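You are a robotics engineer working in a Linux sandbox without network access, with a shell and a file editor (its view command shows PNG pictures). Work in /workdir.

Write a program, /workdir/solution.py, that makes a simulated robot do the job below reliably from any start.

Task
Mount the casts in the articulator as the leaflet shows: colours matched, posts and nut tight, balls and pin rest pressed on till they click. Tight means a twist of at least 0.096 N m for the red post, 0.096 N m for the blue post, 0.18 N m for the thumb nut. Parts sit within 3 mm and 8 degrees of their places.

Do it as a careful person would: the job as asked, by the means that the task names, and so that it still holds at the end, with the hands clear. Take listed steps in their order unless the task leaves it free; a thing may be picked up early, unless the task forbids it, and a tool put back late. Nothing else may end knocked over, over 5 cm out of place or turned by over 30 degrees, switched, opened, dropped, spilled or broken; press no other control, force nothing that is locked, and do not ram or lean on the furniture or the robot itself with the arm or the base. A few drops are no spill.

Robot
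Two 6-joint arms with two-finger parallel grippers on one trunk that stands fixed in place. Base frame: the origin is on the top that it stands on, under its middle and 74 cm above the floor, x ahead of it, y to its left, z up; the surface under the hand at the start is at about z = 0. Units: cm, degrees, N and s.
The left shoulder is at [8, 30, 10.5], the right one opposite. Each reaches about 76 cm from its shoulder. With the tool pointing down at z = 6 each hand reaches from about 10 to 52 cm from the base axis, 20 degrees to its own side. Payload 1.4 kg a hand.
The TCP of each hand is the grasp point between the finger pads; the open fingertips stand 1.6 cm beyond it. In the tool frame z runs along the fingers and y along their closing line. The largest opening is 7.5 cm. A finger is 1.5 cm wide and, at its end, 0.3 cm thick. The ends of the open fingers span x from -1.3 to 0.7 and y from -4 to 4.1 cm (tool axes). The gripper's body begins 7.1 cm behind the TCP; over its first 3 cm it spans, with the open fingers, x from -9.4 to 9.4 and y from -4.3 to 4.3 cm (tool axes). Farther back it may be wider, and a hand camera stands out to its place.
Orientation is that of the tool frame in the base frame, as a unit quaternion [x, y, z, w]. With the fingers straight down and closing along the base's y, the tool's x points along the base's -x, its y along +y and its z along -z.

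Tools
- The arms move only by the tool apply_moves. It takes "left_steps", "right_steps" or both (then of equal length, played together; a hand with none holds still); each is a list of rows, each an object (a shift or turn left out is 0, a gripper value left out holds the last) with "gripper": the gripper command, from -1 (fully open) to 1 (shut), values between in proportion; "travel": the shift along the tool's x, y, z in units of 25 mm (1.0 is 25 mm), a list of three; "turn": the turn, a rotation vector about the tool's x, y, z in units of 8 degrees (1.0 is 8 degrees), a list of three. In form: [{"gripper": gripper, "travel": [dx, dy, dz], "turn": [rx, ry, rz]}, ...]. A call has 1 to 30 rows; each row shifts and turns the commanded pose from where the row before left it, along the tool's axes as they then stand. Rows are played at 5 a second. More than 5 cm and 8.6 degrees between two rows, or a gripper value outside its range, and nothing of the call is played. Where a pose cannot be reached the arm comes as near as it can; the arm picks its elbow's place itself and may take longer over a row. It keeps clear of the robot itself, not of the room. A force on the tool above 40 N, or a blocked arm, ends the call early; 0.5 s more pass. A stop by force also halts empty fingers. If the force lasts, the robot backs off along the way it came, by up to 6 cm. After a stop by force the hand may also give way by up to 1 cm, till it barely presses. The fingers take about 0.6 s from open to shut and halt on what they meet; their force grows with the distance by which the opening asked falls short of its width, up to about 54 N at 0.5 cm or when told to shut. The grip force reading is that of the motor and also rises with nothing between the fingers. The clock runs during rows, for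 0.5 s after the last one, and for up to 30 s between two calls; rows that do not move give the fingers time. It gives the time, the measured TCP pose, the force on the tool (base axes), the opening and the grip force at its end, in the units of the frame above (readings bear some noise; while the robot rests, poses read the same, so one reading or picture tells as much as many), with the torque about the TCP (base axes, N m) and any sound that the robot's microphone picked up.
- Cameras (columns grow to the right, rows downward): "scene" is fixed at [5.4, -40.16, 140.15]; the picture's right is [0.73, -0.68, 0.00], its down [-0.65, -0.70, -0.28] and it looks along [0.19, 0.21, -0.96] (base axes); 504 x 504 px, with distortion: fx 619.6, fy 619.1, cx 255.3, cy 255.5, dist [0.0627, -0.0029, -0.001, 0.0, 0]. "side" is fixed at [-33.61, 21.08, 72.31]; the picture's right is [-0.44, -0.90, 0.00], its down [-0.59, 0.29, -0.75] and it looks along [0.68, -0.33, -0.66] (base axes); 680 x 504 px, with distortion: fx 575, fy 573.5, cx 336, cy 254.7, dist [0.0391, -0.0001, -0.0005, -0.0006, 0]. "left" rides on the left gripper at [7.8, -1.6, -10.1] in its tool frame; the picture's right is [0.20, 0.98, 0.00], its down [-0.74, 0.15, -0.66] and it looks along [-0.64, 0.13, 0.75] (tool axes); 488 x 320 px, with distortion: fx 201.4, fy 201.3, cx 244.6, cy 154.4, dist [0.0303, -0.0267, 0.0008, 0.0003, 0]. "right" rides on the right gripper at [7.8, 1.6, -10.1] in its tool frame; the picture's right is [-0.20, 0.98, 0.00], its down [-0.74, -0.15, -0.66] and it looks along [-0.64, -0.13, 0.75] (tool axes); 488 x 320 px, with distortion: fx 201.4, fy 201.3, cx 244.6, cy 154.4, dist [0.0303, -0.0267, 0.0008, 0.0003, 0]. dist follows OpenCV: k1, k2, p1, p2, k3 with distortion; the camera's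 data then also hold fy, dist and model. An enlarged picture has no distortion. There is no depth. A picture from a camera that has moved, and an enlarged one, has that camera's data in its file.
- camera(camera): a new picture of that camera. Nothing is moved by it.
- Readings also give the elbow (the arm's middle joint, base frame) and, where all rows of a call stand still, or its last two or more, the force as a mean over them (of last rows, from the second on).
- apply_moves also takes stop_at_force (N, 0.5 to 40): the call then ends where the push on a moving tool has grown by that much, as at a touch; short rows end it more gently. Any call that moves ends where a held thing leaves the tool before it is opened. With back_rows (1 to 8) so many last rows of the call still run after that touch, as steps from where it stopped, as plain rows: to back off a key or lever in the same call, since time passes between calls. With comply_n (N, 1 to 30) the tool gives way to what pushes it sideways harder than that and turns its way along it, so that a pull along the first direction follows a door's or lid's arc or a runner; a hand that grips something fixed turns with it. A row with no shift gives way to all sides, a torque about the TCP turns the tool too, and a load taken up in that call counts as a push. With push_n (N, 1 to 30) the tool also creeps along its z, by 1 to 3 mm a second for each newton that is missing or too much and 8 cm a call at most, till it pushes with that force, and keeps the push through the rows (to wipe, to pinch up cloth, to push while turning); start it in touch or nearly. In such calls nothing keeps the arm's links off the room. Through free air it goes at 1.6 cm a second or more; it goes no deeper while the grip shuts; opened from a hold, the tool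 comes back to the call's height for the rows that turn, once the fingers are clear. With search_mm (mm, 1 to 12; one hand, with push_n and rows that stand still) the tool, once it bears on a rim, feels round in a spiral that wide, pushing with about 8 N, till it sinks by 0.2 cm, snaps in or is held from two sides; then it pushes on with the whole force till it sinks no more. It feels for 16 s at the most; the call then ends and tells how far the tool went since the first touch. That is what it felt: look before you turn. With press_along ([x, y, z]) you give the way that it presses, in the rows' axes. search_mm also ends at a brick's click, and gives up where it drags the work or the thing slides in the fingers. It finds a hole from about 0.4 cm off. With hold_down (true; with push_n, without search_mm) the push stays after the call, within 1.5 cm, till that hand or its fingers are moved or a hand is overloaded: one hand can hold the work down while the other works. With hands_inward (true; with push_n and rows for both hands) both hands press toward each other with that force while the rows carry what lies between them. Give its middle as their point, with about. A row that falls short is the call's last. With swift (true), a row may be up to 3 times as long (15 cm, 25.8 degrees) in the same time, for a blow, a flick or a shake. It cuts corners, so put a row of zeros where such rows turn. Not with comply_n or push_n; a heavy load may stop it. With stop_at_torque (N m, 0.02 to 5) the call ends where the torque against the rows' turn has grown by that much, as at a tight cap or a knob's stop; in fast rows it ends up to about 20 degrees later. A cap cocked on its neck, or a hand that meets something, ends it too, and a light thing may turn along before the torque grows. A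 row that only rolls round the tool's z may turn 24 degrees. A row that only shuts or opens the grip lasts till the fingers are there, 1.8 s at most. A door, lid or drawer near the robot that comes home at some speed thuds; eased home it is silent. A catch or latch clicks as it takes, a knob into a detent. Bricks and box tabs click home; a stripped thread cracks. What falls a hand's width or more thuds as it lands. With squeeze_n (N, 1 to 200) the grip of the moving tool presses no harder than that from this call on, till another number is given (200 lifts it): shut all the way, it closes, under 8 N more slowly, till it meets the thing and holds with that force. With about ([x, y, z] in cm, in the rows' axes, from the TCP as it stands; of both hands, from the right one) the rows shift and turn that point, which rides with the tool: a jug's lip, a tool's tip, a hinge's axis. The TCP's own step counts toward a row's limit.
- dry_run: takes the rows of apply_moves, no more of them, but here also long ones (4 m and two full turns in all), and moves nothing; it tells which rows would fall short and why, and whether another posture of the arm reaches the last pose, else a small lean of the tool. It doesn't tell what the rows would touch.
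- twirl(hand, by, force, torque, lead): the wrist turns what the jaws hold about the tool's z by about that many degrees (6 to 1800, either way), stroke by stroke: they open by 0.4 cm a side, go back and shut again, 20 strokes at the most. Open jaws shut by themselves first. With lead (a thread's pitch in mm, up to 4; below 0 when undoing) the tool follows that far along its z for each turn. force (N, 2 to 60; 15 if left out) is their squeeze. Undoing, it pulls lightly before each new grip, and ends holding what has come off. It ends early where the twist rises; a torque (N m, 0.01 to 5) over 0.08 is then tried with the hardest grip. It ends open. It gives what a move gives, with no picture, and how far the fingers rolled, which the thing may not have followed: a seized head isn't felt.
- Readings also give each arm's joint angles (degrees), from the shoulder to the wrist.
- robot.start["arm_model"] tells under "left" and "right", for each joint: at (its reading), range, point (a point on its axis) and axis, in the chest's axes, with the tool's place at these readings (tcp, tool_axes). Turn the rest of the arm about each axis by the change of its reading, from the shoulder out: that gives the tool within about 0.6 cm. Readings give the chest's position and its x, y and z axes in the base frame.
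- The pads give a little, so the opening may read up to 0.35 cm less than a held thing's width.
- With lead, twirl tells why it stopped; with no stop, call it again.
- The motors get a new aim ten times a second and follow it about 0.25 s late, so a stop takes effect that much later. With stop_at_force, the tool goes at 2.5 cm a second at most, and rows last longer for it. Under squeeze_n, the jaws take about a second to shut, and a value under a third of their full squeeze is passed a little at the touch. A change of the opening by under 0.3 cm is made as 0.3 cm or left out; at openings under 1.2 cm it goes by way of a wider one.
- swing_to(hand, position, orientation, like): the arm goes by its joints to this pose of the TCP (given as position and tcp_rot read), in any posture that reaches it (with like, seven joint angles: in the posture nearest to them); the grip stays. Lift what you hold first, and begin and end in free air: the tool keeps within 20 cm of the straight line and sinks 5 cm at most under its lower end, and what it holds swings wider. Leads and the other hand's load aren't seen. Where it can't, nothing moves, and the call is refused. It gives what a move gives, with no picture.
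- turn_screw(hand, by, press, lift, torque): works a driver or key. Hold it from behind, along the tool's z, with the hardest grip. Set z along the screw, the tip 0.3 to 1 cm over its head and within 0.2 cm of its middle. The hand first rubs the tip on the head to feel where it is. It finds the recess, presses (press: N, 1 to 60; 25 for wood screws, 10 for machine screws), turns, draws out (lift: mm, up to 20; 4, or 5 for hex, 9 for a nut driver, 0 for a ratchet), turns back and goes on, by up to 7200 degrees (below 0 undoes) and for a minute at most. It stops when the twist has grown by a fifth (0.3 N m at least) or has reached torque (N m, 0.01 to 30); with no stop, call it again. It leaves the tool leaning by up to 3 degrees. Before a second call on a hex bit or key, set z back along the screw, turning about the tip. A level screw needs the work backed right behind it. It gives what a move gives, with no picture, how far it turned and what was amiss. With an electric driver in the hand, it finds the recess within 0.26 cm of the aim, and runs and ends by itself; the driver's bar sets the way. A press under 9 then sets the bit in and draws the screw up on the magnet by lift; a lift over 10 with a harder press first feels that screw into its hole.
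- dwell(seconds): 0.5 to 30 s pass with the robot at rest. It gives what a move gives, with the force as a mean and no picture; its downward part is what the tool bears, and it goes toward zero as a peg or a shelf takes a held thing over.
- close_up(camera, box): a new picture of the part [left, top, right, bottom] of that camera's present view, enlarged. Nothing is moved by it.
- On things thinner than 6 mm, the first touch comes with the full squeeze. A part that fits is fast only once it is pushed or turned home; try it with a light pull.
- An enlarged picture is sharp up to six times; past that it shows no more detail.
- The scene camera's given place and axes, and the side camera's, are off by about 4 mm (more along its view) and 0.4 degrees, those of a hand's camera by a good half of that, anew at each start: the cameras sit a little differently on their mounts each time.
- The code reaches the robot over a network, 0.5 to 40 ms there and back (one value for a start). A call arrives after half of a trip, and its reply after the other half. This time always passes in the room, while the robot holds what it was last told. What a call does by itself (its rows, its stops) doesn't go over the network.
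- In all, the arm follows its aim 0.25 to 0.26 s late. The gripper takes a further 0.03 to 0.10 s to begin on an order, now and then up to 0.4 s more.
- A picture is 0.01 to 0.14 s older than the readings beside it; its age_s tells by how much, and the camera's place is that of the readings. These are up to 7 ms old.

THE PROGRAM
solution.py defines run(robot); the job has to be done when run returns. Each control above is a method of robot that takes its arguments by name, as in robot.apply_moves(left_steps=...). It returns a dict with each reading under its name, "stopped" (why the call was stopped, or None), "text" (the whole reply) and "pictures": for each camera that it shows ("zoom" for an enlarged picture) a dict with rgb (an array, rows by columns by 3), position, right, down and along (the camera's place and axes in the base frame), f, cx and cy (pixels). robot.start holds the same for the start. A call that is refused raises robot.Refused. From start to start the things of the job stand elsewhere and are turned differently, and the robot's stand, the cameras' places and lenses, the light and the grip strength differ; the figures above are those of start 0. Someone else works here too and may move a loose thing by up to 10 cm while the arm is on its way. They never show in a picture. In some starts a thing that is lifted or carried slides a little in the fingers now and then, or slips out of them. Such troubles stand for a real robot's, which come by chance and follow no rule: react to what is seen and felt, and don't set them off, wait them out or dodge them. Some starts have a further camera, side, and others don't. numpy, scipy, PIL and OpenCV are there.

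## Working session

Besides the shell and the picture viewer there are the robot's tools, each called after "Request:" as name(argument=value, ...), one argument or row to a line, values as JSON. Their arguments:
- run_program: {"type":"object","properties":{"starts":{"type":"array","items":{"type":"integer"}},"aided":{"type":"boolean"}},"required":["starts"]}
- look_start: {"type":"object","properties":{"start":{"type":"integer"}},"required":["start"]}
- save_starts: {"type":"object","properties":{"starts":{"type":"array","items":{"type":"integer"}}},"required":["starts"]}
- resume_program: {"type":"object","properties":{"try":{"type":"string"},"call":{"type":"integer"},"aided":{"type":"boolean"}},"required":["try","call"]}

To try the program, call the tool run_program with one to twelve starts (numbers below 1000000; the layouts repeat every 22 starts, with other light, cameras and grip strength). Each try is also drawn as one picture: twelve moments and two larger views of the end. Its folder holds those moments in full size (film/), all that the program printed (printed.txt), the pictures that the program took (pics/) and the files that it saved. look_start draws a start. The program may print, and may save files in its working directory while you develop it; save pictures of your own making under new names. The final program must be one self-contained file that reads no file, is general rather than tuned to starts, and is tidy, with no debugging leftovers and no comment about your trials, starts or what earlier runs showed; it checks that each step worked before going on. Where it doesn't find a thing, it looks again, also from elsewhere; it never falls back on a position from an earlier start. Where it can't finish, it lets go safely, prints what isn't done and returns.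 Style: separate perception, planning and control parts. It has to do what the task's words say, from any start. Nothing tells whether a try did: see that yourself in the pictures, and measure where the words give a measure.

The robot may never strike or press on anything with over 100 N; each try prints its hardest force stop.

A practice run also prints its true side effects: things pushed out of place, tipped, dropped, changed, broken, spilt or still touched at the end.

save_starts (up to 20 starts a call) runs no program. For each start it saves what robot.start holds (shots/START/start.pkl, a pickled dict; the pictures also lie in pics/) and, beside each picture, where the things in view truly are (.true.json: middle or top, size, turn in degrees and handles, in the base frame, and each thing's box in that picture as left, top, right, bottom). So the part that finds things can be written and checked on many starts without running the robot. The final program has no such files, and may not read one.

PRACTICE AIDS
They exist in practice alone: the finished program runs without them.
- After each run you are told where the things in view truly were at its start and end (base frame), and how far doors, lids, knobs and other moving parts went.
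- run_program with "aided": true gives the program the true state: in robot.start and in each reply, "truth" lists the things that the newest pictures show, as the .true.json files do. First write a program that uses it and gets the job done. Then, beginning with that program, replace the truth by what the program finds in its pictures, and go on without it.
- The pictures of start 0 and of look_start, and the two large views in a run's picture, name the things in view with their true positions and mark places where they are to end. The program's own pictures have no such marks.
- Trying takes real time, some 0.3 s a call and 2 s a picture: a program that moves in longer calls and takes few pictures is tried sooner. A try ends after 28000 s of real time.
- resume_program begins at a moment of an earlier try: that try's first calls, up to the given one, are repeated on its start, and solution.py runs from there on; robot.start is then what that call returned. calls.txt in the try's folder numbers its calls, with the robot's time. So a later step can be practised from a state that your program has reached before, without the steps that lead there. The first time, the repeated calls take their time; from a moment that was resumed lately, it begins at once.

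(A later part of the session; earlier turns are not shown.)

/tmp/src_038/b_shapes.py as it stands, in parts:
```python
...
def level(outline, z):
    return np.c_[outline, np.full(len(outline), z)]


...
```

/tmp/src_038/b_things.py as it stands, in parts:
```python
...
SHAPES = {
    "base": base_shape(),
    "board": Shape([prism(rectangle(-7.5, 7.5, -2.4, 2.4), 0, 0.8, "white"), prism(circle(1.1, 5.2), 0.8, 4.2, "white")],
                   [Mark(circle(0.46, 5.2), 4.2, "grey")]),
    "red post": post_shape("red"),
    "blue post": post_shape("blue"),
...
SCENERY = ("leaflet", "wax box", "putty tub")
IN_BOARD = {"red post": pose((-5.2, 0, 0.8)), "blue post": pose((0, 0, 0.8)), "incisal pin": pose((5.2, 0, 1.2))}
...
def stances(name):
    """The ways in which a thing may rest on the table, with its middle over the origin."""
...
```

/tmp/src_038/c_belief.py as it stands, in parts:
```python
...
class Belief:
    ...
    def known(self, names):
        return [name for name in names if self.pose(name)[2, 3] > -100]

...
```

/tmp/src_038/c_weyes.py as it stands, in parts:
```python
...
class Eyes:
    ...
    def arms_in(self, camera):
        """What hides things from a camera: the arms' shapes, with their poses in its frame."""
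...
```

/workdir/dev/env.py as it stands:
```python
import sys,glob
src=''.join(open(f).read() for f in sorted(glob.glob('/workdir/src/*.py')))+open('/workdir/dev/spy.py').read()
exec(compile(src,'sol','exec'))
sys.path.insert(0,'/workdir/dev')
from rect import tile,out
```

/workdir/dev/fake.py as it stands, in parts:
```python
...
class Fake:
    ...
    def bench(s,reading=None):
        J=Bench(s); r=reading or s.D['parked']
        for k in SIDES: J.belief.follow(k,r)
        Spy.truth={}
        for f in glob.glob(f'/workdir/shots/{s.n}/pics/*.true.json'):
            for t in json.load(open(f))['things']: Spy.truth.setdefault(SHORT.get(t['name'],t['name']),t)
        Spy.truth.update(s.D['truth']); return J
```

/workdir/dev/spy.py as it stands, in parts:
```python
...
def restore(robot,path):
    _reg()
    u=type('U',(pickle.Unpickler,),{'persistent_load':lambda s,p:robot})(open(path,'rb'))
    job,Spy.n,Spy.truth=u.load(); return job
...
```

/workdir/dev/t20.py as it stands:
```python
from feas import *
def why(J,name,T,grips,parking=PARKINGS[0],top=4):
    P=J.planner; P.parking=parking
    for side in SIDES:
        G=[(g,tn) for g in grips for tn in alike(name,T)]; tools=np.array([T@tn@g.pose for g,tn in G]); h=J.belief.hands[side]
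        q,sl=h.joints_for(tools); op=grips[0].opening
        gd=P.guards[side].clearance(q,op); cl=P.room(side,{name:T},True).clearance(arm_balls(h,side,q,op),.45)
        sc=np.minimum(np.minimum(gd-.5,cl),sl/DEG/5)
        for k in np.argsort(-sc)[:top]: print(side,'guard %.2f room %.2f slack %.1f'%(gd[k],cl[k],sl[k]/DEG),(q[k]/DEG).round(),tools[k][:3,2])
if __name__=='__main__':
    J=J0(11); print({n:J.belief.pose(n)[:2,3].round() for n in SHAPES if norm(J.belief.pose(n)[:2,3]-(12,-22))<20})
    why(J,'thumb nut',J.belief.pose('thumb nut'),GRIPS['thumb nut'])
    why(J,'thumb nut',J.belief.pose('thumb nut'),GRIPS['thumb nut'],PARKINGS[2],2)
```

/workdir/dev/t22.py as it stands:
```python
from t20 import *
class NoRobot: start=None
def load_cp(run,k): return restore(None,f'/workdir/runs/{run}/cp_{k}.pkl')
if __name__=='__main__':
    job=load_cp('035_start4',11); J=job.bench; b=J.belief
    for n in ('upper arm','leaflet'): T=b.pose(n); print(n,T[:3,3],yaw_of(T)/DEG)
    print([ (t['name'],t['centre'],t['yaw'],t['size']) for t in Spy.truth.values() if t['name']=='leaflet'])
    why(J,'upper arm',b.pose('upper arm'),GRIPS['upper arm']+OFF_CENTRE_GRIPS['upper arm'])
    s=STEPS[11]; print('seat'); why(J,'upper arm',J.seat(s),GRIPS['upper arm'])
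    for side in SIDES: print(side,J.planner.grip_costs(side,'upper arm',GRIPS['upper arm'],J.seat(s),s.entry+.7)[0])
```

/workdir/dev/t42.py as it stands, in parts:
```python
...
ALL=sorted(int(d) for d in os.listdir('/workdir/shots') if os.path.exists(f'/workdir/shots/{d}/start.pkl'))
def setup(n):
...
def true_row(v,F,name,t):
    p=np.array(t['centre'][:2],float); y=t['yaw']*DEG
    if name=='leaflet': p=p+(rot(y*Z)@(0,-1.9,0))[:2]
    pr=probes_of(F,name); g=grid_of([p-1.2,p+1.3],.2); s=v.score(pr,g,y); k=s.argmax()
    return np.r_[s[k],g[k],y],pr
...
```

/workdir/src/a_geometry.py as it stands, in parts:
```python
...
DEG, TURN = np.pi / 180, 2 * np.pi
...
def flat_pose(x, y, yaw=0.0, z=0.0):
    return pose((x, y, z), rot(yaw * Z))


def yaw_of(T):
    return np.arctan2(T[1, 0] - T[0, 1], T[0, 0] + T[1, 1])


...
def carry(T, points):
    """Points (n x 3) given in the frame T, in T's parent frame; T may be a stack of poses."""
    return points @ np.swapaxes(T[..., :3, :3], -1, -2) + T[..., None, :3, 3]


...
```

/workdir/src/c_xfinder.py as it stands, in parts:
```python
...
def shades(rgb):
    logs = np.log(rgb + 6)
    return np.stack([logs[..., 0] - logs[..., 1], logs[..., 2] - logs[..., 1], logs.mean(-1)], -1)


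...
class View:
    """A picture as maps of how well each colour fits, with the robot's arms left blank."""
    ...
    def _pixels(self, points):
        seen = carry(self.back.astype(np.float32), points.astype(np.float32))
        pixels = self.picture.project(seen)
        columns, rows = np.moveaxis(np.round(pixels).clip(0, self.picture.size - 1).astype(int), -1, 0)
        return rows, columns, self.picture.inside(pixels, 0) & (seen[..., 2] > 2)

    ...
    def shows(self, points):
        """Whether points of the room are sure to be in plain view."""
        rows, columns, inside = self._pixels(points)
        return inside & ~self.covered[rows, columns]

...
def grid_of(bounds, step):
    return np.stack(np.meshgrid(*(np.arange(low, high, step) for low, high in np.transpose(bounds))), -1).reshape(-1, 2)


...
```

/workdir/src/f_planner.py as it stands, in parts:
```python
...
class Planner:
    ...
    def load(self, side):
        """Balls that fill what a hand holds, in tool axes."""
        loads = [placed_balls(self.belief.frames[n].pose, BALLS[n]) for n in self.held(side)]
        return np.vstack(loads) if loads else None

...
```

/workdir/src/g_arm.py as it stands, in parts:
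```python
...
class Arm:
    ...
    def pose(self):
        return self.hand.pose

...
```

```bash
cd /workdir && cut -c1-330 runs/040_start23/log.txt | grep -v "     look " | head -90; cd dev; cat > t46.py <<'E'
from env import *
D={}
for d in os.listdir('/workdir/shots'):
    for f in glob.glob(f'/workdir/shots/{d}/pics/*.true.json'):
        for t in json.load(open(f))['things']: D.setdefault((int(d)%22,t['name']),{})[int(d)]=np.r_[t['centre'][:2],t['yaw']]
for L in range(22):
    dev={n:np.ptp(np.array(list(v.values())),axis=0) for (l,n),v in D.items() if l==L}
    print(L,sorted({k for (l,n),v in D.items() if l==L for k in v}),{n:x.tolist() for n,x in dev.items() if x.max()>.25})
E
python3 t46.py | cut -c1-250
```

```text
[0 0s] survey
[18 0s]    search scene 16 lost ['wax bite', 'upper cast', 'upper arm', 'leaflet', 'wax box', 'putty tub']
[22 34s] |find [wax bite, upper cast, upper arm, leaflet, wax box, putty tub]
[28 34s]       confirm scene upper cast MISSED off 1.4 score 0.62 ['best 0.70(array([0.82], dtype=float32), np.float64(0.8200315221264544))']
[29 34s]    search scene 6 lost ['upper cast', 'leaflet', 'wax box']
[30 34s]       at truth leaflet shows 0.97 score 0.74 top [ 0.76 52.34 -8.44  4.26]
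[32 34s]       at truth upper cast shows 1.00 score 0.64 top [  0.63  45.47 -28.27   2.62]
[33 34s]       confirm scene upper cast MISSED off 1.4 score 0.63 ['best 0.70(array([0.83], dtype=float32), np.float64(0.8348775568625163))']
[33 34s]    search scene 3 lost ['upper cast', 'leaflet', 'wax box']
[36 55s]       at truth leaflet shows 0.97 score 0.75 top [ 0.76 52.34 -8.44  4.26]
[38 55s]       at truth upper cast shows 1.00 score 0.64 top [  0.63  45.47 -28.27   2.62]
[39 55s]       confirm scene upper cast MISSED off 1.4 score 0.63 ['best 0.71(array([0.84], dtype=float32), np.float64(0.8366172528411778))', 'row 0.71 m0.34 l72']
[39 55s]    search scene 3 lost ['upper cast', 'leaflet', 'wax box']
[41 64s]       at truth leaflet shows 0.97 score 0.78 top [ 0.78 52.34 -8.44  4.26]
[45 64s]       at truth upper cast shows 1.00 score 0.66 top [  0.66  45.47 -27.69   0.79]
[46 64s]       confirm scene upper cast MISSED off 1.4 score 0.66 ['best 0.70(array([0.82], dtype=float32), np.float64(0.8236675715694823))', 'row 0.70 m0.26 l73', 'row 0.70 m0.21 l78']
[46 64s]    search scene 3 lost ['upper cast', 'leaflet', 'wax box']
[49 79s]       at truth leaflet shows 0.97 score 0.75 top [ 0.76 50.64 -8.44  4.68]
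[51 79s]       at truth upper cast shows 0.94 score 0.64 top [  0.63  44.31 -28.85   4.97]
[52 79s]       confirm scene upper cast MISSED off 0.9 score 0.63 ['best 0.72(array([0.83], dtype=float32), np.float64(0.8305269537183143))', 'row 0.72 m0.21 l65', 'row 0.71 m0.22 l78']
[52 79s]    search scene 3 lost ['upper cast', 'leaflet', 'wax box']
[53 93s] |||calibrate right
[55 96s]    fingers seen m0.58 [  8.05   1.8  -10.29]
[58 99s]    fingers seen m0.65 [  8.06   1.81 -10.31]
[61 103s]    fingers seen m0.72 [  8.07   1.78 -10.33]
[62 103s]    cal [-0.8   0.16 -0.26] [ 0.35 -0.4   0.4  -0.41 -0.04 -3.07 -1.07  5.82] mount [  8.09   1.81 -10.31]
[63 107s]    look down on [ 44. -28.   0.] right
[64 107s]       at truth leaflet shows 0.57 score 0.59 top [  0.68  57.41 -66.     2.86]
[67 107s]       at truth upper cast shows 1.00 score 0.63 top [  0.62  44.89 -27.11   1.31]
[68 107s]       confirm right upper cast MISSED off 1.2 score 0.62 ['best 0.68(array([0.74], dtype=float32), np.float64(0.7375554483797815))']
[69 107s]    search right 3 lost ['upper cast', 'leaflet', 'wax box']
[70 115s]    look down on [12. 36.  0.] right
[71 115s]       at truth leaflet shows 0.00 score 0.40 top [ 0.67 21.86 37.27  1.05]
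[72 115s]       at truth upper cast shows 0.00 score 0.40 top [ 0.58 -7.94 29.2   3.14]
[72 115s]    search right 3 lost ['upper cast', 'leaflet', 'wax box']
[73 122s] |||calibrate left
[75 124s]    fingers seen m0.61 [  8.06  -1.71 -10.23]
[78 128s]    fingers seen m0.71 [  8.06  -1.71 -10.26]
[81 133s]    fingers seen m0.67 [  8.05  -1.72 -10.27]
[82 133s]    cal [ 0.18 -0.16  0.1 ] [-0.04 -0.42  0.13 -0.17 -0.02 -0.08  3.6  -2.86] mount [  8.07  -1.72 -10.27]
[83 137s]    look down on [0. 0. 0.] left
[84 137s]       at truth leaflet shows 0.40 score 0.56 top [  0.7   54.03 -38.91   5.52]
[85 137s]       at truth upper cast shows 0.88 score 0.40 top None
[85 137s]    search left 3 lost ['upper cast', 'leaflet', 'wax box']
[87 147s]    look down on [ 28. -60.   0.] right
[88 147s]       at truth leaflet shows 0.00 score 0.40 top None
[88 147s]       at truth upper cast shows 0.00 score 0.40 top None
[88 147s]    search right 3 lost ['upper cast', 'leaflet', 'wax box']
[89 150s] |||TROUBLE in look_down_on : the left arm does not reach there @ ['look_down_on', 'go']
[90 152s]    look down on [44. 20.  0.] left
[91 152s]       at truth leaflet shows 0.37 score 0.59 top [ 0.68 57.41  3.41  4.54]
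[93 152s]       at truth upper cast shows 0.00 score 0.41 top [ 0.53 57.66 11.78  4.45]
[93 152s]    search left 3 lost ['upper cast', 'leaflet', 'wax box']
[94 158s] |||TROUBLE in look_down_on : the right arm does not reach there @ ['look_down_on', 'go']
[94 158s] |||TROUBLE in look_down_on : the right arm does not reach there @ ['look_down_on', 'go']
[95 161s]    look down on [  0. -56.   0.] right
[96 161s]       at truth leaflet shows 0.00 score 0.40 top None
[96 161s]       at truth upper cast shows 0.00 score 0.40 top None
[96 161s]    search right 3 lost ['upper cast', 'leaflet', 'wax box']
[98 168s]    look down on [56. 52.  0.] left
[99 168s]       at truth leaflet shows 0.00 score 0.40 top None
[99 168s]       at truth wax box shows 0.89 score 0.40 top None
[99 168s]       at truth upper cast shows 0.00 score 0.40 top None
[99 168s]    search left 3 lost ['upper cast', 'leaflet', 'wax box']
[101 174s]    look down on [ 64. -52.   0.] right
[102 174s]       at truth leaflet shows 0.02 score 0.50 top None
[102 174s]       at truth wax box shows 0.00 score 0.40 top None
[102 174s]       at truth upper cast shows 0.00 score 0.40 top None
[102 174s]    search right 3 lost ['upper cast', 'leaflet', 'wax box']
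[103 179s]    look down on [32.  0.  0.] right
[104 179s]       at truth leaflet shows 0.81 score 0.63 top [ 0.65 23.55 35.58  1.47]
[106 179s]       at truth wax box shows 0.11 score 0.50 top [ 0.52 65.25 27.47  0.5 ]
[106 179s]       at truth upper cast shows 0.23 score 0.40 top [ 0.4  26.89 59.96  4.19]
[106 179s]    search right 3 lost ['upper cast', 'leaflet', 'wax box']
[107 186s]    look down on [ 40. -48.   0.] right
[108 186s]       at truth leaflet shows 0.27 score 0.55 top None
[108 186s]       at truth wax box shows 0.00 score 0.40 top None
[108 186s]       at truth upper cast shows 0.52 score 0.51 top None
[108 186s]    search right 3 lost ['upper cast', 'leaflet', 'wax box']
[110 193s]    look down on [-8. -8.  0.] left
[111 193s]       at truth leaflet shows 0.09 score 0.48 top [  0.53  72.65 -66.     2.65]
[111 193s]       at truth wax box shows 0.00 score 0.40 top None
[111 193s]       at truth upper cast shows 0.65 score 0.43 top None
[111 193s]    search left 3 lost ['upper cast', 'leaflet', 'wax box']
[112 201s]    look down on [24. 40.  0.] left
[113 201s]       at truth leaflet shows 0.00 score 0.45 top [ 0.72 54.03 23.73  6.21]
[115 201s]       at truth wax box shows 0.09 score 0.53 top None
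[115 201s]       at truth upper cast shows 0.00 score 0.40 top None
[115 201s]    search left 3 lost ['upper cast', 'leaflet', 'wax box']
[116 208s]    look down on [  8. -40.   0.] left
0 [0, 22, 110, 132, 154] {}
1 [1, 23, 111, 133, 155] {}
2 [2, 112, 134, 156] {}
3 [3, 113, 135, 157] {}
4 [4, 114, 136, 158] {}
5 [5, 115, 137, 159] {}
6 [50, 116] {}
7 [29, 51, 117, 139] {}
8 [8, 118, 140] {}
9 [9, 119, 141] {}
10 [10, 120, 142] {}
11 [11, 121, 143] {}
12 [12, 100, 122, 144] {}
13 [13, 101, 123, 145] {}
14 [14, 102, 124, 146] {}
15 [15, 103, 125, 147] {}
16 [16, 104, 126, 148] {}
17 [17, 105, 127, 149] {}
18 [18, 106, 128, 150] {}
19 [19, 107, 129, 151] {}
20 [20, 108, 130, 152] {}
21 [21, 109, 131, 153] {}
```

```bash
cd /workdir && ls runs/040_start23/pics | head -80 | tr '\n' ' '; sed -n 1,30p dev/pics.py; cat src/c_weyes.py | sed -n 1,152p
```

```text
000_left.json 000_left.png 000_right.json 000_right.png 000_scene.json 000_scene.png 000_side.json 000_side.png 001_zoom.json 001_zoom.png 002_zoom.json 002_zoom.png 003_zoom.json 003_zoom.png 004_zoom.json 004_zoom.png 005_zoom.json 005_zoom.png 007_zoom.json 007_zoom.png 008_zoom.json 008_zoom.png 009_zoom.json 009_zoom.png 010_zoom.json 010_zoom.png 012_zoom.json 012_zoom.png 013_zoom.json 013_zoom.png 014_zoom.json 014_zoom.png 015_zoom.json 015_zoom.png 017_zoom.json 017_zoom.png 018_zoom.json 018_zoom.png 019_zoom.json 019_zoom.png 020_zoom.json 020_zoom.png 022_zoom.json 022_zoom.png 028_zoom.json 028_zoom.png 029_zoom.json 029_zoom.png 030_zoom.json 030_zoom.png 032_zoom.json 032_zoom.png 033_zoom.json 033_zoom.png 034_zoom.json 034_zoom.png 035_zoom.json 035_zoom.png 037_zoom.json 037_zoom.png 038_zoom.json 038_zoom.png 039_zoom.json 039_zoom.png 040_zoom.json 040_zoom.png 044_zoom.json 044_zoom.png 045_zoom.json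 045_zoom.png 047_zoom.json 047_zoom.png 048_zoom.json 048_zoom.png 051_zoom.json 051_zoom.png 052_zoom.json 052_zoom.png 053_zoom.json 053_zoom.png """pics.py run lo-hi [cols] [scene|hand] : raw pictures of a run -> pics/m1.png"""
import sys,glob,json,cv2,numpy as np
sys.path.insert(0,'/workdir/dev')
from rect import tile,out
ims=[]
for run,spec in zip(sys.argv[1].split('+'),sys.argv[2].split('+')):
  for f in sorted(glob.glob(f'/workdir/runs/{run}/pics/*_zoom.png'),key=lambda f:int(f.split('/')[-1].split('_')[0])):
    n=int(f.split('/')[-1].split('_')[0]); j=json.load(open(f[:-3]+'json')); scene=j['position'][2]>75
    if any(int((a.split('-')*2)[0])<=n<=int((a.split('-')*2)[1]) for a in spec.split(',')) and (len(sys.argv)<5 or (sys.argv[4]=='scene')==scene):
        im=cv2.imread(f); cols=int(sys.argv[3]); w=1600//cols; im=cv2.resize(im,(w,int(im.shape[0]*w/im.shape[1])),interpolation=cv2.INTER_AREA)
        cv2.putText(im,str(n),(4,16),0,.55,(255,0,255),2); ims.append(im)
print(len(ims)); out(tile(ims[:16],cols))


# ======================================================================================
# Perception: looking at known things
# ======================================================================================

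SIDES = ("left", "right")
SURE_MATCH = 0.58
SURPRISING = 20
MAST_POSE = pose((0, 0, 9), rot(-19 * DEG * Y))
MAST = Blob(np.array([(0, 0, 2, 5.2), (0, 0, 7, 4.2)] + [(*point(MAST_POSE, k * Z), 2.2) for k in range(0, 90, 2)]))


class Eyes:
    """Takes enlarged pictures, fits the things in them and hands the result to the belief."""

    def __init__(self, robot, belief):
        self.robot, self.belief = robot, belief
        self.lenses = {name: Picture(robot.start["pictures"][name]) for name in SIDES + ("scene",)}
        self.openings = {side: robot.start[f"{side}_grip_width"] for side in SIDES}
        self.viewpoints, self.random = {}, np.random.default_rng(0)
        belief.put("scene camera", None, self.lenses["scene"].read_pose, spread((0.35, 0.35, 0.6), 0.35))
        for side in SIDES:
            mount = inverse(reading_pose(robot.start, side)) @ self.lenses[side].read_pose
            belief.put(f"{side} camera", side, mount, spread((0.22, 0.22, 0.3), 0.3))

    def picture(self, camera, points, margin):
        """An enlarged picture around points of the room, with a margin in cm."""
        lens = self.lenses[camera]
        seen = carry(inverse(self.belief.pose(f"{camera} camera")), points)
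        pixels = lens.project(seen).clip(0, lens.size)
        reach = (pixels.max(0) - pixels.min(0)) / 2 + margin * lens.focal / max(np.median(seen[:, 2]), 5)
        half = lens.size / 2 * np.clip((2 * reach / lens.size).max(), 1 / 6, 0.995)
        middle = np.clip((pixels.max(0) + pixels.min(0)) / 2, half + 0.1, lens.size - half - 0.1)
        reply = self.robot.close_up(camera=camera, box=np.r_[middle - half, middle + half].tolist())
        return Picture(reply["pictures"]["zoom"])

    def whole_picture(self, camera):
        reply = self.robot.close_up(camera=camera, box=[0, 0, *self.lenses[camera].size.tolist()])
        return Picture(reply["pictures"]["zoom"])

    def look(self, camera, names, focus=None):
        """Look at the named things, or at points of them; returns how well each one matched."""
        if focus is None:
            focus = np.vstack([carry(self.belief.pose(n), SHAPES[n].corners) for n in names])
        doubt = np.sqrt(self.belief.expect(names, f"{camera} camera")[1].diagonal().reshape(-1, 6)[:, :3].sum(1).max())
        return self.study(self.picture(camera, focus, 0.7 + 2.5 * doubt), camera, names)

    def see_fingers(self, side):
        """Learn how a hand's camera sits on its mount from where the fingertips show."""
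        belief, frame, shape = self.belief, f"{side} camera", fingertips(self.openings[side])
        picture = self.picture(side, carry(belief.pose(side), shape.points), 1.0)
        poses, covariance = belief.expect([side], frame)
        fit, = fit_shapes(picture, [shape], poses, covariance + spread(0.15, 0.3), groups=[[0]])
        finding = side, frame, fit.pose, np.linalg.inv(spread(0.07, 1.5)), np.zeros(6)
        if fit.match > SURE_MATCH and belief.surprise(*finding) < SURPRISING:
            belief.absorb([finding])
        return fit

    def arms_in(self, camera):
        """What hides things from a camera: the arms' shapes, with their poses in its frame."""
        back = inverse(self.belief.pose(f"{camera} camera"))
        shapes = [(hand_shape(self.openings[side]), back @ self.belief.pose(side)) for side in SIDES]
        shapes.append((MAST, back))
        for side, hand in self.belief.hands.items():
            if side != camera:
                balls = arm_balls(hand, side, hand.joints, self.openings[side])
                shapes.append((Blob(balls[(balls[:, 3] > 1.4) | (balls[:, 3] == 0.9)] + (0, 0, 0, 0.3)), back))
        return shapes

    def study(self, picture, camera, names):
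        fits = self.fit(picture, camera, names)
        self.absorb(camera, fits, names[0])
        return fits

    def fit(self, picture, camera, names):
        """Fit the named things, and the other parts in view, to a picture."""
        belief, frame = self.belief, f"{camera} camera"
        back = inverse(belief.pose(frame))
        known = {n: back @ belief.pose(n) for n in belief.known(SHAPES)}
        fitted = [n for n, T in known.items() if n in names or n not in SCENERY and shows(picture, SHAPES[n], T)]
        fitted = sorted(fitted, key=lambda n: (n not in names, -SHAPES[n].radius))[:max(len(names), 7)]
        others = self.arms_in(camera) + [(SHAPES[n], T) for n, T in known.items() if n not in fitted]
        shapes, (poses, covariance) = [SHAPES[n] for n in fitted], belief.expect(fitted, frame)
        covariance = covariance + block_diag(*map(leeway, shapes, poses))
        named = [k for k, n in enumerate(fitted) if n in names]
        groups = [[k for k, n in enumerate(fitted) if belief.root(n) != camera]] + [[k] for k in named]
        best = None
        for widen, scatter in self._searches(covariance):
            doubt = widen ** 2 * covariance
            start = scatter * self.random.multivariate_normal(np.zeros(len(doubt)), doubt, check_valid="ignore", method="eigh")
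            fits = fit_shapes(picture, shapes, poses, doubt, others, groups, start)
            score = sum(f.length * (f.match - 0.3) for f in fits) / (1 + 0.04 * widen)
            if best is None or score > best[0]:
                best = score, fits
            if all(best[1][k].match > SURE_MATCH or best[1][k].length < 12 * (k > 0) for k in named):
                break
        return dict(zip(fitted, best[1]))

    @staticmethod
    def _searches(covariance):
        """For each search in turn: how much wider than the doubt it is, and how far off it sets out."""
        turn = np.sqrt(covariance.diagonal().reshape(-1, 6)[:, 3:].sum(1).max())
        count = 10 if turn > 4.5 * DEG else 3 if turn > 3 * DEG else 0
        return [(1, 0), (3, 0)] + [(1, 0.8)] * count

    def absorb(self, camera, fits, subject):
        """Hand fits to the belief. Like views err alike, so each thing has an image that is a little off it.

        A surprising fit counts only for the subject of the look and for things that plainly match.
        """
        belief, frame, findings = self.belief, f"{camera} camera", {}
        fits = {name: fit for name, fit in fits.items() if fit.good}
        for name, fit in fits.items():
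            image, eye = f"{name} as {camera} sees it", inverse(fit.pose)[:3, 3]
            if image not in belief.frames:
                belief.put(image, name, np.eye(4), np.zeros((6, 6)))
            change = norm(eye - self.viewpoints.get(image, -1e3 * eye)) / norm(eye - SHAPES[name].centre)
            self.viewpoints[image] = eye
            offness = np.linalg.inv(fit.information / 4 + np.linalg.inv(leeway(SHAPES[name], fit.pose)))
            belief.fade(image, 0.97 * np.exp(-change / 0.6), offness)
            findings[name] = image, frame, fit.pose, fit.information, fit.gradient
        for name, fit in fits.items():
            plain = fit.match > SURE_MATCH and (name == subject or belief.frames[name].parent is None and fit.length > 8)
            for size in 0.05 * 1.6 ** np.arange(8):
                if belief.surprise(*findings[name]) < SURPRISING:
                    break
                if not plain:
                    del findings[name]
                    break
                if belief.frames[name].parent or lies(belief.pose(name)):
                    belief.loosen(name, spread(size, 12 * size))
                else:
                    belief.stir(name, size, 4 * size)
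                if camera in SIDES and belief.frames[name].parent is None:
                    belief.shake(camera, size)
        if findings:
            belief.absorb(list(findings.values()))


def leeway(shape, T):
    """How far off a shape at the pose T in a camera's frame may seem to be; most of all in its distance."""
    sight = inverse(T)[:3, 3] - shape.centre
    covariance = spread(0.06, 0.07 / shape.radius / DEG)
    covariance[:3, :3] += np.outer(sight, sight) * (0.06 / shape.radius) ** 2
    about_centre = adjoint(pose(shape.centre))
    return about_centre @ covariance @ about_centre.T


def shows(picture, shape, T):
    corners = carry(T, shape.corners[::3])
    return (picture.inside(picture.project(corners)) & (corners[:, 2] > 3)).mean() > 0.15
```

```bash
cd /workdir && python3 dev/pics.py 040_start23 29-35,37-40,62-68 4
```

```text
13
```

View /workdir/pics/m1.png

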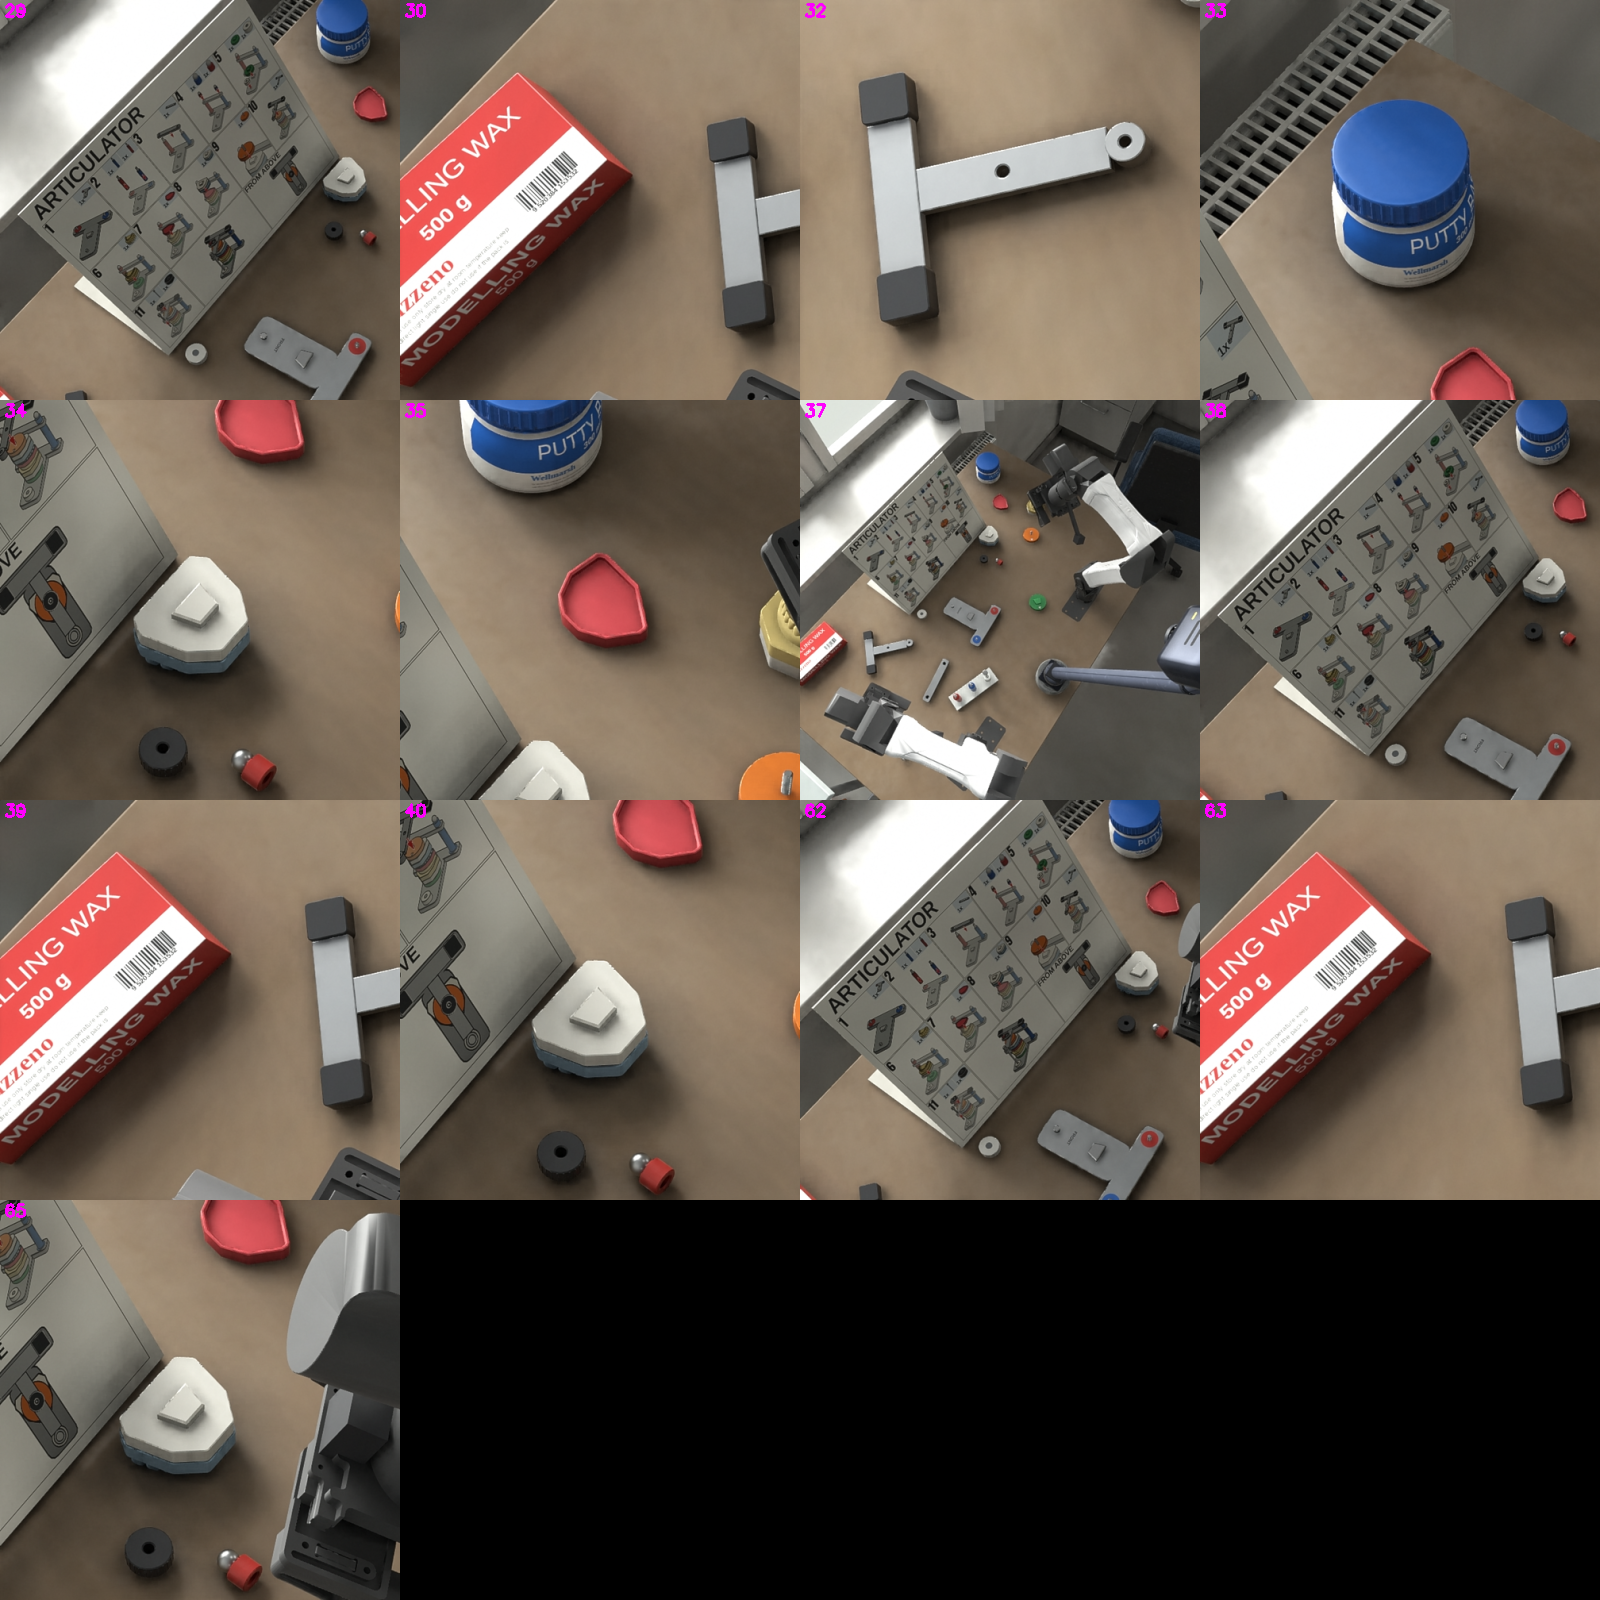

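```bash
cd /workdir/dev && cat > t47.py <<'E'
from t42 import *
R=[];SH=[]
for n in ALL:
    b,e,F,pic,truth=setup(n); v=View(pic,b.pose('scene camera'),e.arms_in('scene')); shade=shades(cv2.GaussianBlur(pic.rgb,(0,0),.6))-v.table
    t=truth.get('leaflet')
    if t:
        y=t['yaw']*DEG; T=flat_pose(*t['centre'][:2],y)@pose((0,-1.9,0))@stances('leaflet')[0]
        P=carry(T,level(grid_of([(-19,2),(19,28)],1.),0)); ok=v.shows(P); r,c,_=v._pixels(P[ok]); s=shade[r,c]
        if ok.sum()>100:
            s=s[s[:,2]>np.percentile(s[:,2],50)]; R.append(np.r_[n,np.median(s,0),np.percentile(s[:,2],[5,95]),ok.mean(),v.table])
    for name,t in truth.items():
        if name in SHAPES and name not in IN_BOARD and name not in SCENERY:
            row,pr=true_row(v,F,name,t); P=carry(flat_pose(*row[1:]),pr.points)[pr.colours==0]; ok=v.shows(P)
            if ok.mean()>.9: r,c,_=v._pixels(P[ok]); SH.append(shade[r,c])
R=np.array(R); print(len(R)); print(R[np.argsort(R[:,3])][[0,1,2,3,4,5,8,12,20,30,40,50,-10,-5,-2,-1]]); print(R.mean(0),R.std(0))
SH=np.vstack(SH)
for lo in np.arange(-1.4,.8,.2):
    s=SH[(SH[:,2]>lo)&(SH[:,2]<lo+.2)]
    if len(s): print('%.1f'%lo,len(s),np.median(s,0),(np.percentile(s,84,axis=0)-np.percentile(s,16,axis=0))/2)
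E
time python3 t47.py; cat x3.py x6.py
```

```text
5
def run(robot):
    robot=Spy(robot); J=Bench(robot); seed_from_truth(J,start_number()); D={'start':robot.start,'truth0':dict(Spy.truth)}
    def full(c):
        w,h=J.eyes.lenses[c].size; return robot.close_up(camera=c,box=[0,0,int(w),int(h)])['pictures']['zoom']
    D['first']=full('scene')
    for a in J.arms.values(): J.park(a)
    D['parked']=a.reading; D['over']=full('scene'); D['tiles']={}
    for i in range(6):
        for j in range(6):
            D['tiles'][i,j]=robot.close_up(camera='scene',box=[84*j,84*i,84*j+84,84*i+84])['pictures']['zoom']
    D['truth']=dict(Spy.truth); D['hand']=[]
    for side,s in(('left',1),('right',-1)):
        arm=J.arms[side]
        for tg in((20,0,0),(38,s*30,0)):
            q=J.planner.viewpoint(side,np.array(tg,float),0,18)
            if q is not None:
                try: J.go(arm,q); D['hand'].append((side,full(side),arm.reading))
                except Trouble as e: log(e)
        J.park(arm)
    pickle.dump(D,open('data.pkl','wb'))
def run(robot):
    job=Job(Spy(robot))
    for f in __import__('glob').glob(f'/workdir/shots/{start_number()}/pics/*.true.json'):
        for t in json.load(open(f))['things']: Spy.truth.setdefault(SHORT.get(t['name'],t['name']),t)
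    try: job.survey()
    except Trouble as e: print(e)Traceback (most recent call last):
  File "/workdir/dev/t47.py", line 15, in <module>
    R=np.array(R); print(len(R)); print(R[np.argsort(R[:,3])][[0,1,2,3,4,5,8,12,20,30,40,50,-10,-5,-2,-1]]); print(R.mean(0),R.std(0))
                                        ~~~~~~~~~~~~~~~~~~~~~^^^^^^^^^^^^^^^^^^^^^^^^^^^^^^^^^^^^^^^^^^^^^
IndexError: index 5 is out of bounds for axis 0 with size 5

real	0m11.395s
user	0m11.288s
sys	0m0.346s
```

```bash
cd /workdir/dev && cat > t48.py <<'E'
from env import *
D={}
for d in os.listdir('/workdir/shots'):
    for f in glob.glob(f'/workdir/shots/{d}/pics/*.true.json'):
        for t in json.load(open(f))['things']: D.setdefault(t['name'],{}).setdefault(int(d)%22,t)
print({k:len(v) for k,v in D.items()}); print({k:(v['centre'],v['yaw']) for k,v in D['leaflet'].items()}); print(list(D['leaflet'].values())[0])
E
python3 t48.py; grep -n "ALL=" t42.py; ls /workdir/shots/100 /workdir/shots/100/pics
```

```text
{'articulator base': 22, 'cross beam': 22, 'green mounting plate': 22, 'lower cast': 22, 'wax bite': 22, 'upper cast': 22, 'orange mounting plate': 22, 'upper arm': 22, 'incisal pin': 22, 'red post': 22, 'red hinge ball': 22, 'blue post': 22, 'blue hinge ball': 22, 'pin rest': 22, 'thumb nut': 22, 'putty base tub': 7, 'parts board': 12, 'wax box': 3, 'leaflet': 1}
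{1: ([58.4, -11.0, 13.3], -90.0)}
{'name': 'leaflet', 'centre': [58.4, -11.0, 13.3], 'size': [42.0, 19.3, 26.5], 'yaw': -90.0, 'tilt': 0, 'foot_top_z': [0.0, 26.5], 'box': [172, 381, 523, 511]}
2:ALL=sorted(int(d) for d in os.listdir('/workdir/shots') if os.path.exists(f'/workdir/shots/{d}/start.pkl'))
/workdir/shots/100:
pics
start.pkl

/workdir/shots/100/pics:
000_left.json
000_left.png
000_left.true.json
000_right.json
000_right.png
000_right.true.json
000_scene.json
000_scene.png
000_scene.true.json
000_side.json
000_side.png
000_side.true.json
```

```bash
cd /workdir/dev && cat > t49.py <<'E'
from t22 import *
S={}
for f in sorted(glob.glob('/workdir/runs/0[34]*_start*/cp_0.pkl'),reverse=True):
    n=int(f.split('start')[1].split('/')[0].split('_')[0])
    try: job=restore(None,f); b=job.belief if hasattr(job,'belief') else job.bench.belief
    except Exception as e: print(f,repr(e)[:60]); continue
    for k in SCENERY+('board',):
        if b.known([k]): S.setdefault(n%22,{}).setdefault(k,b.pose(k))
for L in sorted(S): print(L,{k:(T[:2,3].round().tolist(),round(yaw_of(T)/DEG)) for k,T in S[L].items()})
pickle.dump(S,open('/workdir/dev/scenery.pkl','wb'))
E
python3 t49.py
```

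```text
0 {'leaflet': ([52.0, -7.0], -51), 'wax box': ([26.0, 43.0], -50), 'putty tub': ([88.0, -20.0], -164), 'board': ([11.0, 3.0], -42)}
1 {'leaflet': ([49.0, -11.0], -92), 'putty tub': ([63.0, -51.0], -176), 'board': ([18.0, 17.0], -108)}
2 {'leaflet': ([40.0, -3.0], -133), 'board': ([44.0, 29.0], -135)}
3 {'leaflet': ([42.0, -5.0], -133), 'wax box': ([90.0, 21.0], -140), 'putty tub': ([26.0, -40.0], 144), 'board': ([48.0, 38.0], -118)}
4 {'leaflet': ([41.0, -0.0], -129), 'wax box': ([86.0, 24.0], -140), 'putty tub': ([22.0, -37.0], 144), 'board': ([47.0, 42.0], -146)}
5 {'leaflet': ([43.0, -6.0], -139), 'wax box': ([82.0, 14.0], -140), 'board': ([37.0, 29.0], -124)}
6 {'leaflet': ([40.0, -2.0], -136), 'wax box': ([86.0, 24.0], -140), 'putty tub': ([22.0, -37.0], 160), 'board': ([44.0, 38.0], -135)}
7 {'leaflet': ([47.0, 3.0], -43), 'putty tub': ([87.0, -21.0], -68), 'board': ([11.0, 4.0], -45)}
8 {'leaflet': ([43.0, -6.0], -135), 'wax box': ([86.0, 17.0], -140), 'putty tub': ([22.0, -44.0], -152), 'board': ([45.0, 34.0], -132)}
9 {'leaflet': ([41.0, -0.0], -136), 'wax box': ([87.0, 24.0], -140), 'board': ([40.0, 42.0], -133)}
10 {'leaflet': ([40.0, -11.0], -131), 'wax box': ([87.0, 15.0], -142), 'board': ([45.0, 32.0], -137)}
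11 {'leaflet': ([48.0, 5.0], -135), 'wax box': ([86.0, 23.0], -140), 'putty tub': ([22.0, -38.0], 156), 'board': ([42.0, 41.0], -144)}
12 {'leaflet': ([48.0, -0.0], -90), 'wax box': ([64.0, 48.0], -95), 'putty tub': ([62.0, -40.0], -132), 'board': ([23.0, 33.0], -95)}
13 {'leaflet': ([51.0, 8.0], -90), 'wax box': ([64.0, 57.0], -95), 'putty tub': ([62.0, -31.0], 144), 'board': ([21.0, 38.0], -86)}
14 {'leaflet': ([46.0, -3.0], -135), 'wax box': ([86.0, 16.0], -140), 'putty tub': ([22.0, -45.0], -140), 'board': ([45.0, 32.0], -121)}
15 {'leaflet': ([45.0, 1.0], -136), 'wax box': ([86.0, 23.0], -140), 'putty tub': ([22.0, -38.0], 144), 'board': ([46.0, 42.0], -109)}
16 {'leaflet': ([48.0, -12.0], -92), 'putty tub': ([62.0, -50.0], 180), 'board': ([24.0, 17.0], -99)}
17 {'leaflet': ([48.0, 5.0], -84), 'wax box': ([65.0, 57.0], -95), 'putty tub': ([62.0, -31.0], 104), 'board': ([25.0, 37.0], -104)}
18 {'leaflet': ([50.0, 0.0], -44), 'board': ([15.0, -1.0], -48)}
19 {'leaflet': ([49.0, 4.0], -87), 'wax box': ([63.0, 48.0], -95), 'putty tub': ([61.0, -40.0], -104), 'board': ([23.0, 33.0], -88)}
20 {'leaflet': ([46.0, -4.0], -136), 'wax box': ([85.0, 17.0], -140), 'putty tub': ([22.0, -44.0], -128), 'board': ([42.0, 35.0], -156)}
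21 {'leaflet': ([42.0, -8.0], -133), 'wax box': ([86.0, 16.0], -140), 'putty tub': ([22.0, -45.0], 140), 'board': ([40.0, 36.0], -154)}
```

```bash
cd /workdir/dev && python3 - <<'E'
import re
s=open('t47.py').read()
s=s.replace("""    t=truth.get('leaflet')
    if t:
        y=t['yaw']*DEG; T=flat_pose(*t['centre'][:2],y)@pose((0,-1.9,0))@stances('leaflet')[0]
""","""    T=SC[n%22].get('leaflet')
    if T is not None:
""").replace("R=[];SH=[]","R=[];SH=[];SC=pickle.load(open('scenery.pkl','rb'))")
open('t47.py','w').write(s)
E
python3 t47.py
```

```text
84
[[104.    -0.15   0.14   0.11   0.03   0.17   0.95   0.18  -0.18   4.55]
 [132.    -0.12   0.12   0.12   0.08   0.21   1.     0.11  -0.16   4.53]
 [107.    -0.14   0.15   0.17   0.13   0.2    1.     0.13  -0.15   4.59]
 [127.    -0.12   0.11   0.17   0.11   0.22   0.97   0.16  -0.14   4.53]
 [111.    -0.13   0.12   0.18   0.13   0.23   0.99   0.18  -0.21   4.52]
 [128.    -0.13   0.14   0.19   0.14   0.22   0.94   0.17  -0.21   4.93]
 [154.    -0.13   0.16   0.22   0.16   0.27   1.     0.15  -0.16   4.55]
 [108.    -0.14   0.13   0.27   0.2    0.29   0.97   0.14  -0.2    4.54]
 [ 14.    -0.13   0.12   0.32   0.28   0.36   1.     0.16  -0.14   4.64]
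 [ 12.    -0.14   0.13   0.38   0.32   0.42   1.     0.17  -0.19   4.61]
 [141.    -0.12   0.13   0.43   0.37   0.45   1.     0.14  -0.22   4.67]
 [135.    -0.11   0.08   0.46   0.43   0.49   1.     0.2   -0.2    4.38]
 [112.    -0.12   0.13   0.56   0.51   0.59   1.     0.15  -0.18   4.72]
 [122.    -0.12   0.13   0.59   0.53   0.62   1.     0.14  -0.21   4.67]
 [ 17.    -0.13   0.13   0.63   0.58   0.68   0.96   0.13  -0.08   4.24]
 [ 10.    -0.13   0.12   0.66   0.61   0.68   0.93   0.19  -0.17   4.77]]
[95.54 -0.13  0.13  0.41  0.36  0.45  0.98  0.15 -0.18  4.6 ] [54.41  0.01  0.02  0.13  0.13  0.13  0.03  0.03  0.04  0.12]
-1.4 3 [ 0.    0.04 -1.21] [0.24 0.01 0.01]
-1.2 13 [-0.   -0.01 -1.08] [0.02 0.05 0.03]
-1.0 63 [ 0.01 -0.   -0.86] [0.18 0.05 0.06]
-0.8 473 [-0.    0.   -0.67] [0.03 0.03 0.06]
-0.6 1663 [-0.01  0.01 -0.48] [0.03 0.03 0.06]
-0.4 4675 [-0.    0.01 -0.28] [0.03 0.02 0.07]
-0.2 8578 [-0.    0.   -0.09] [0.02 0.02 0.07]
-0.0 5233 [-0.    0.01  0.08] [0.02 0.02 0.07]
0.2 1833 [-0.01  0.    0.27] [0.02 0.03 0.06]
0.4 255 [-0.02  0.02  0.46] [0.06 0.07 0.05]
0.6 42 [-0.1   0.12  0.65] [0.07 0.08 0.05]
```

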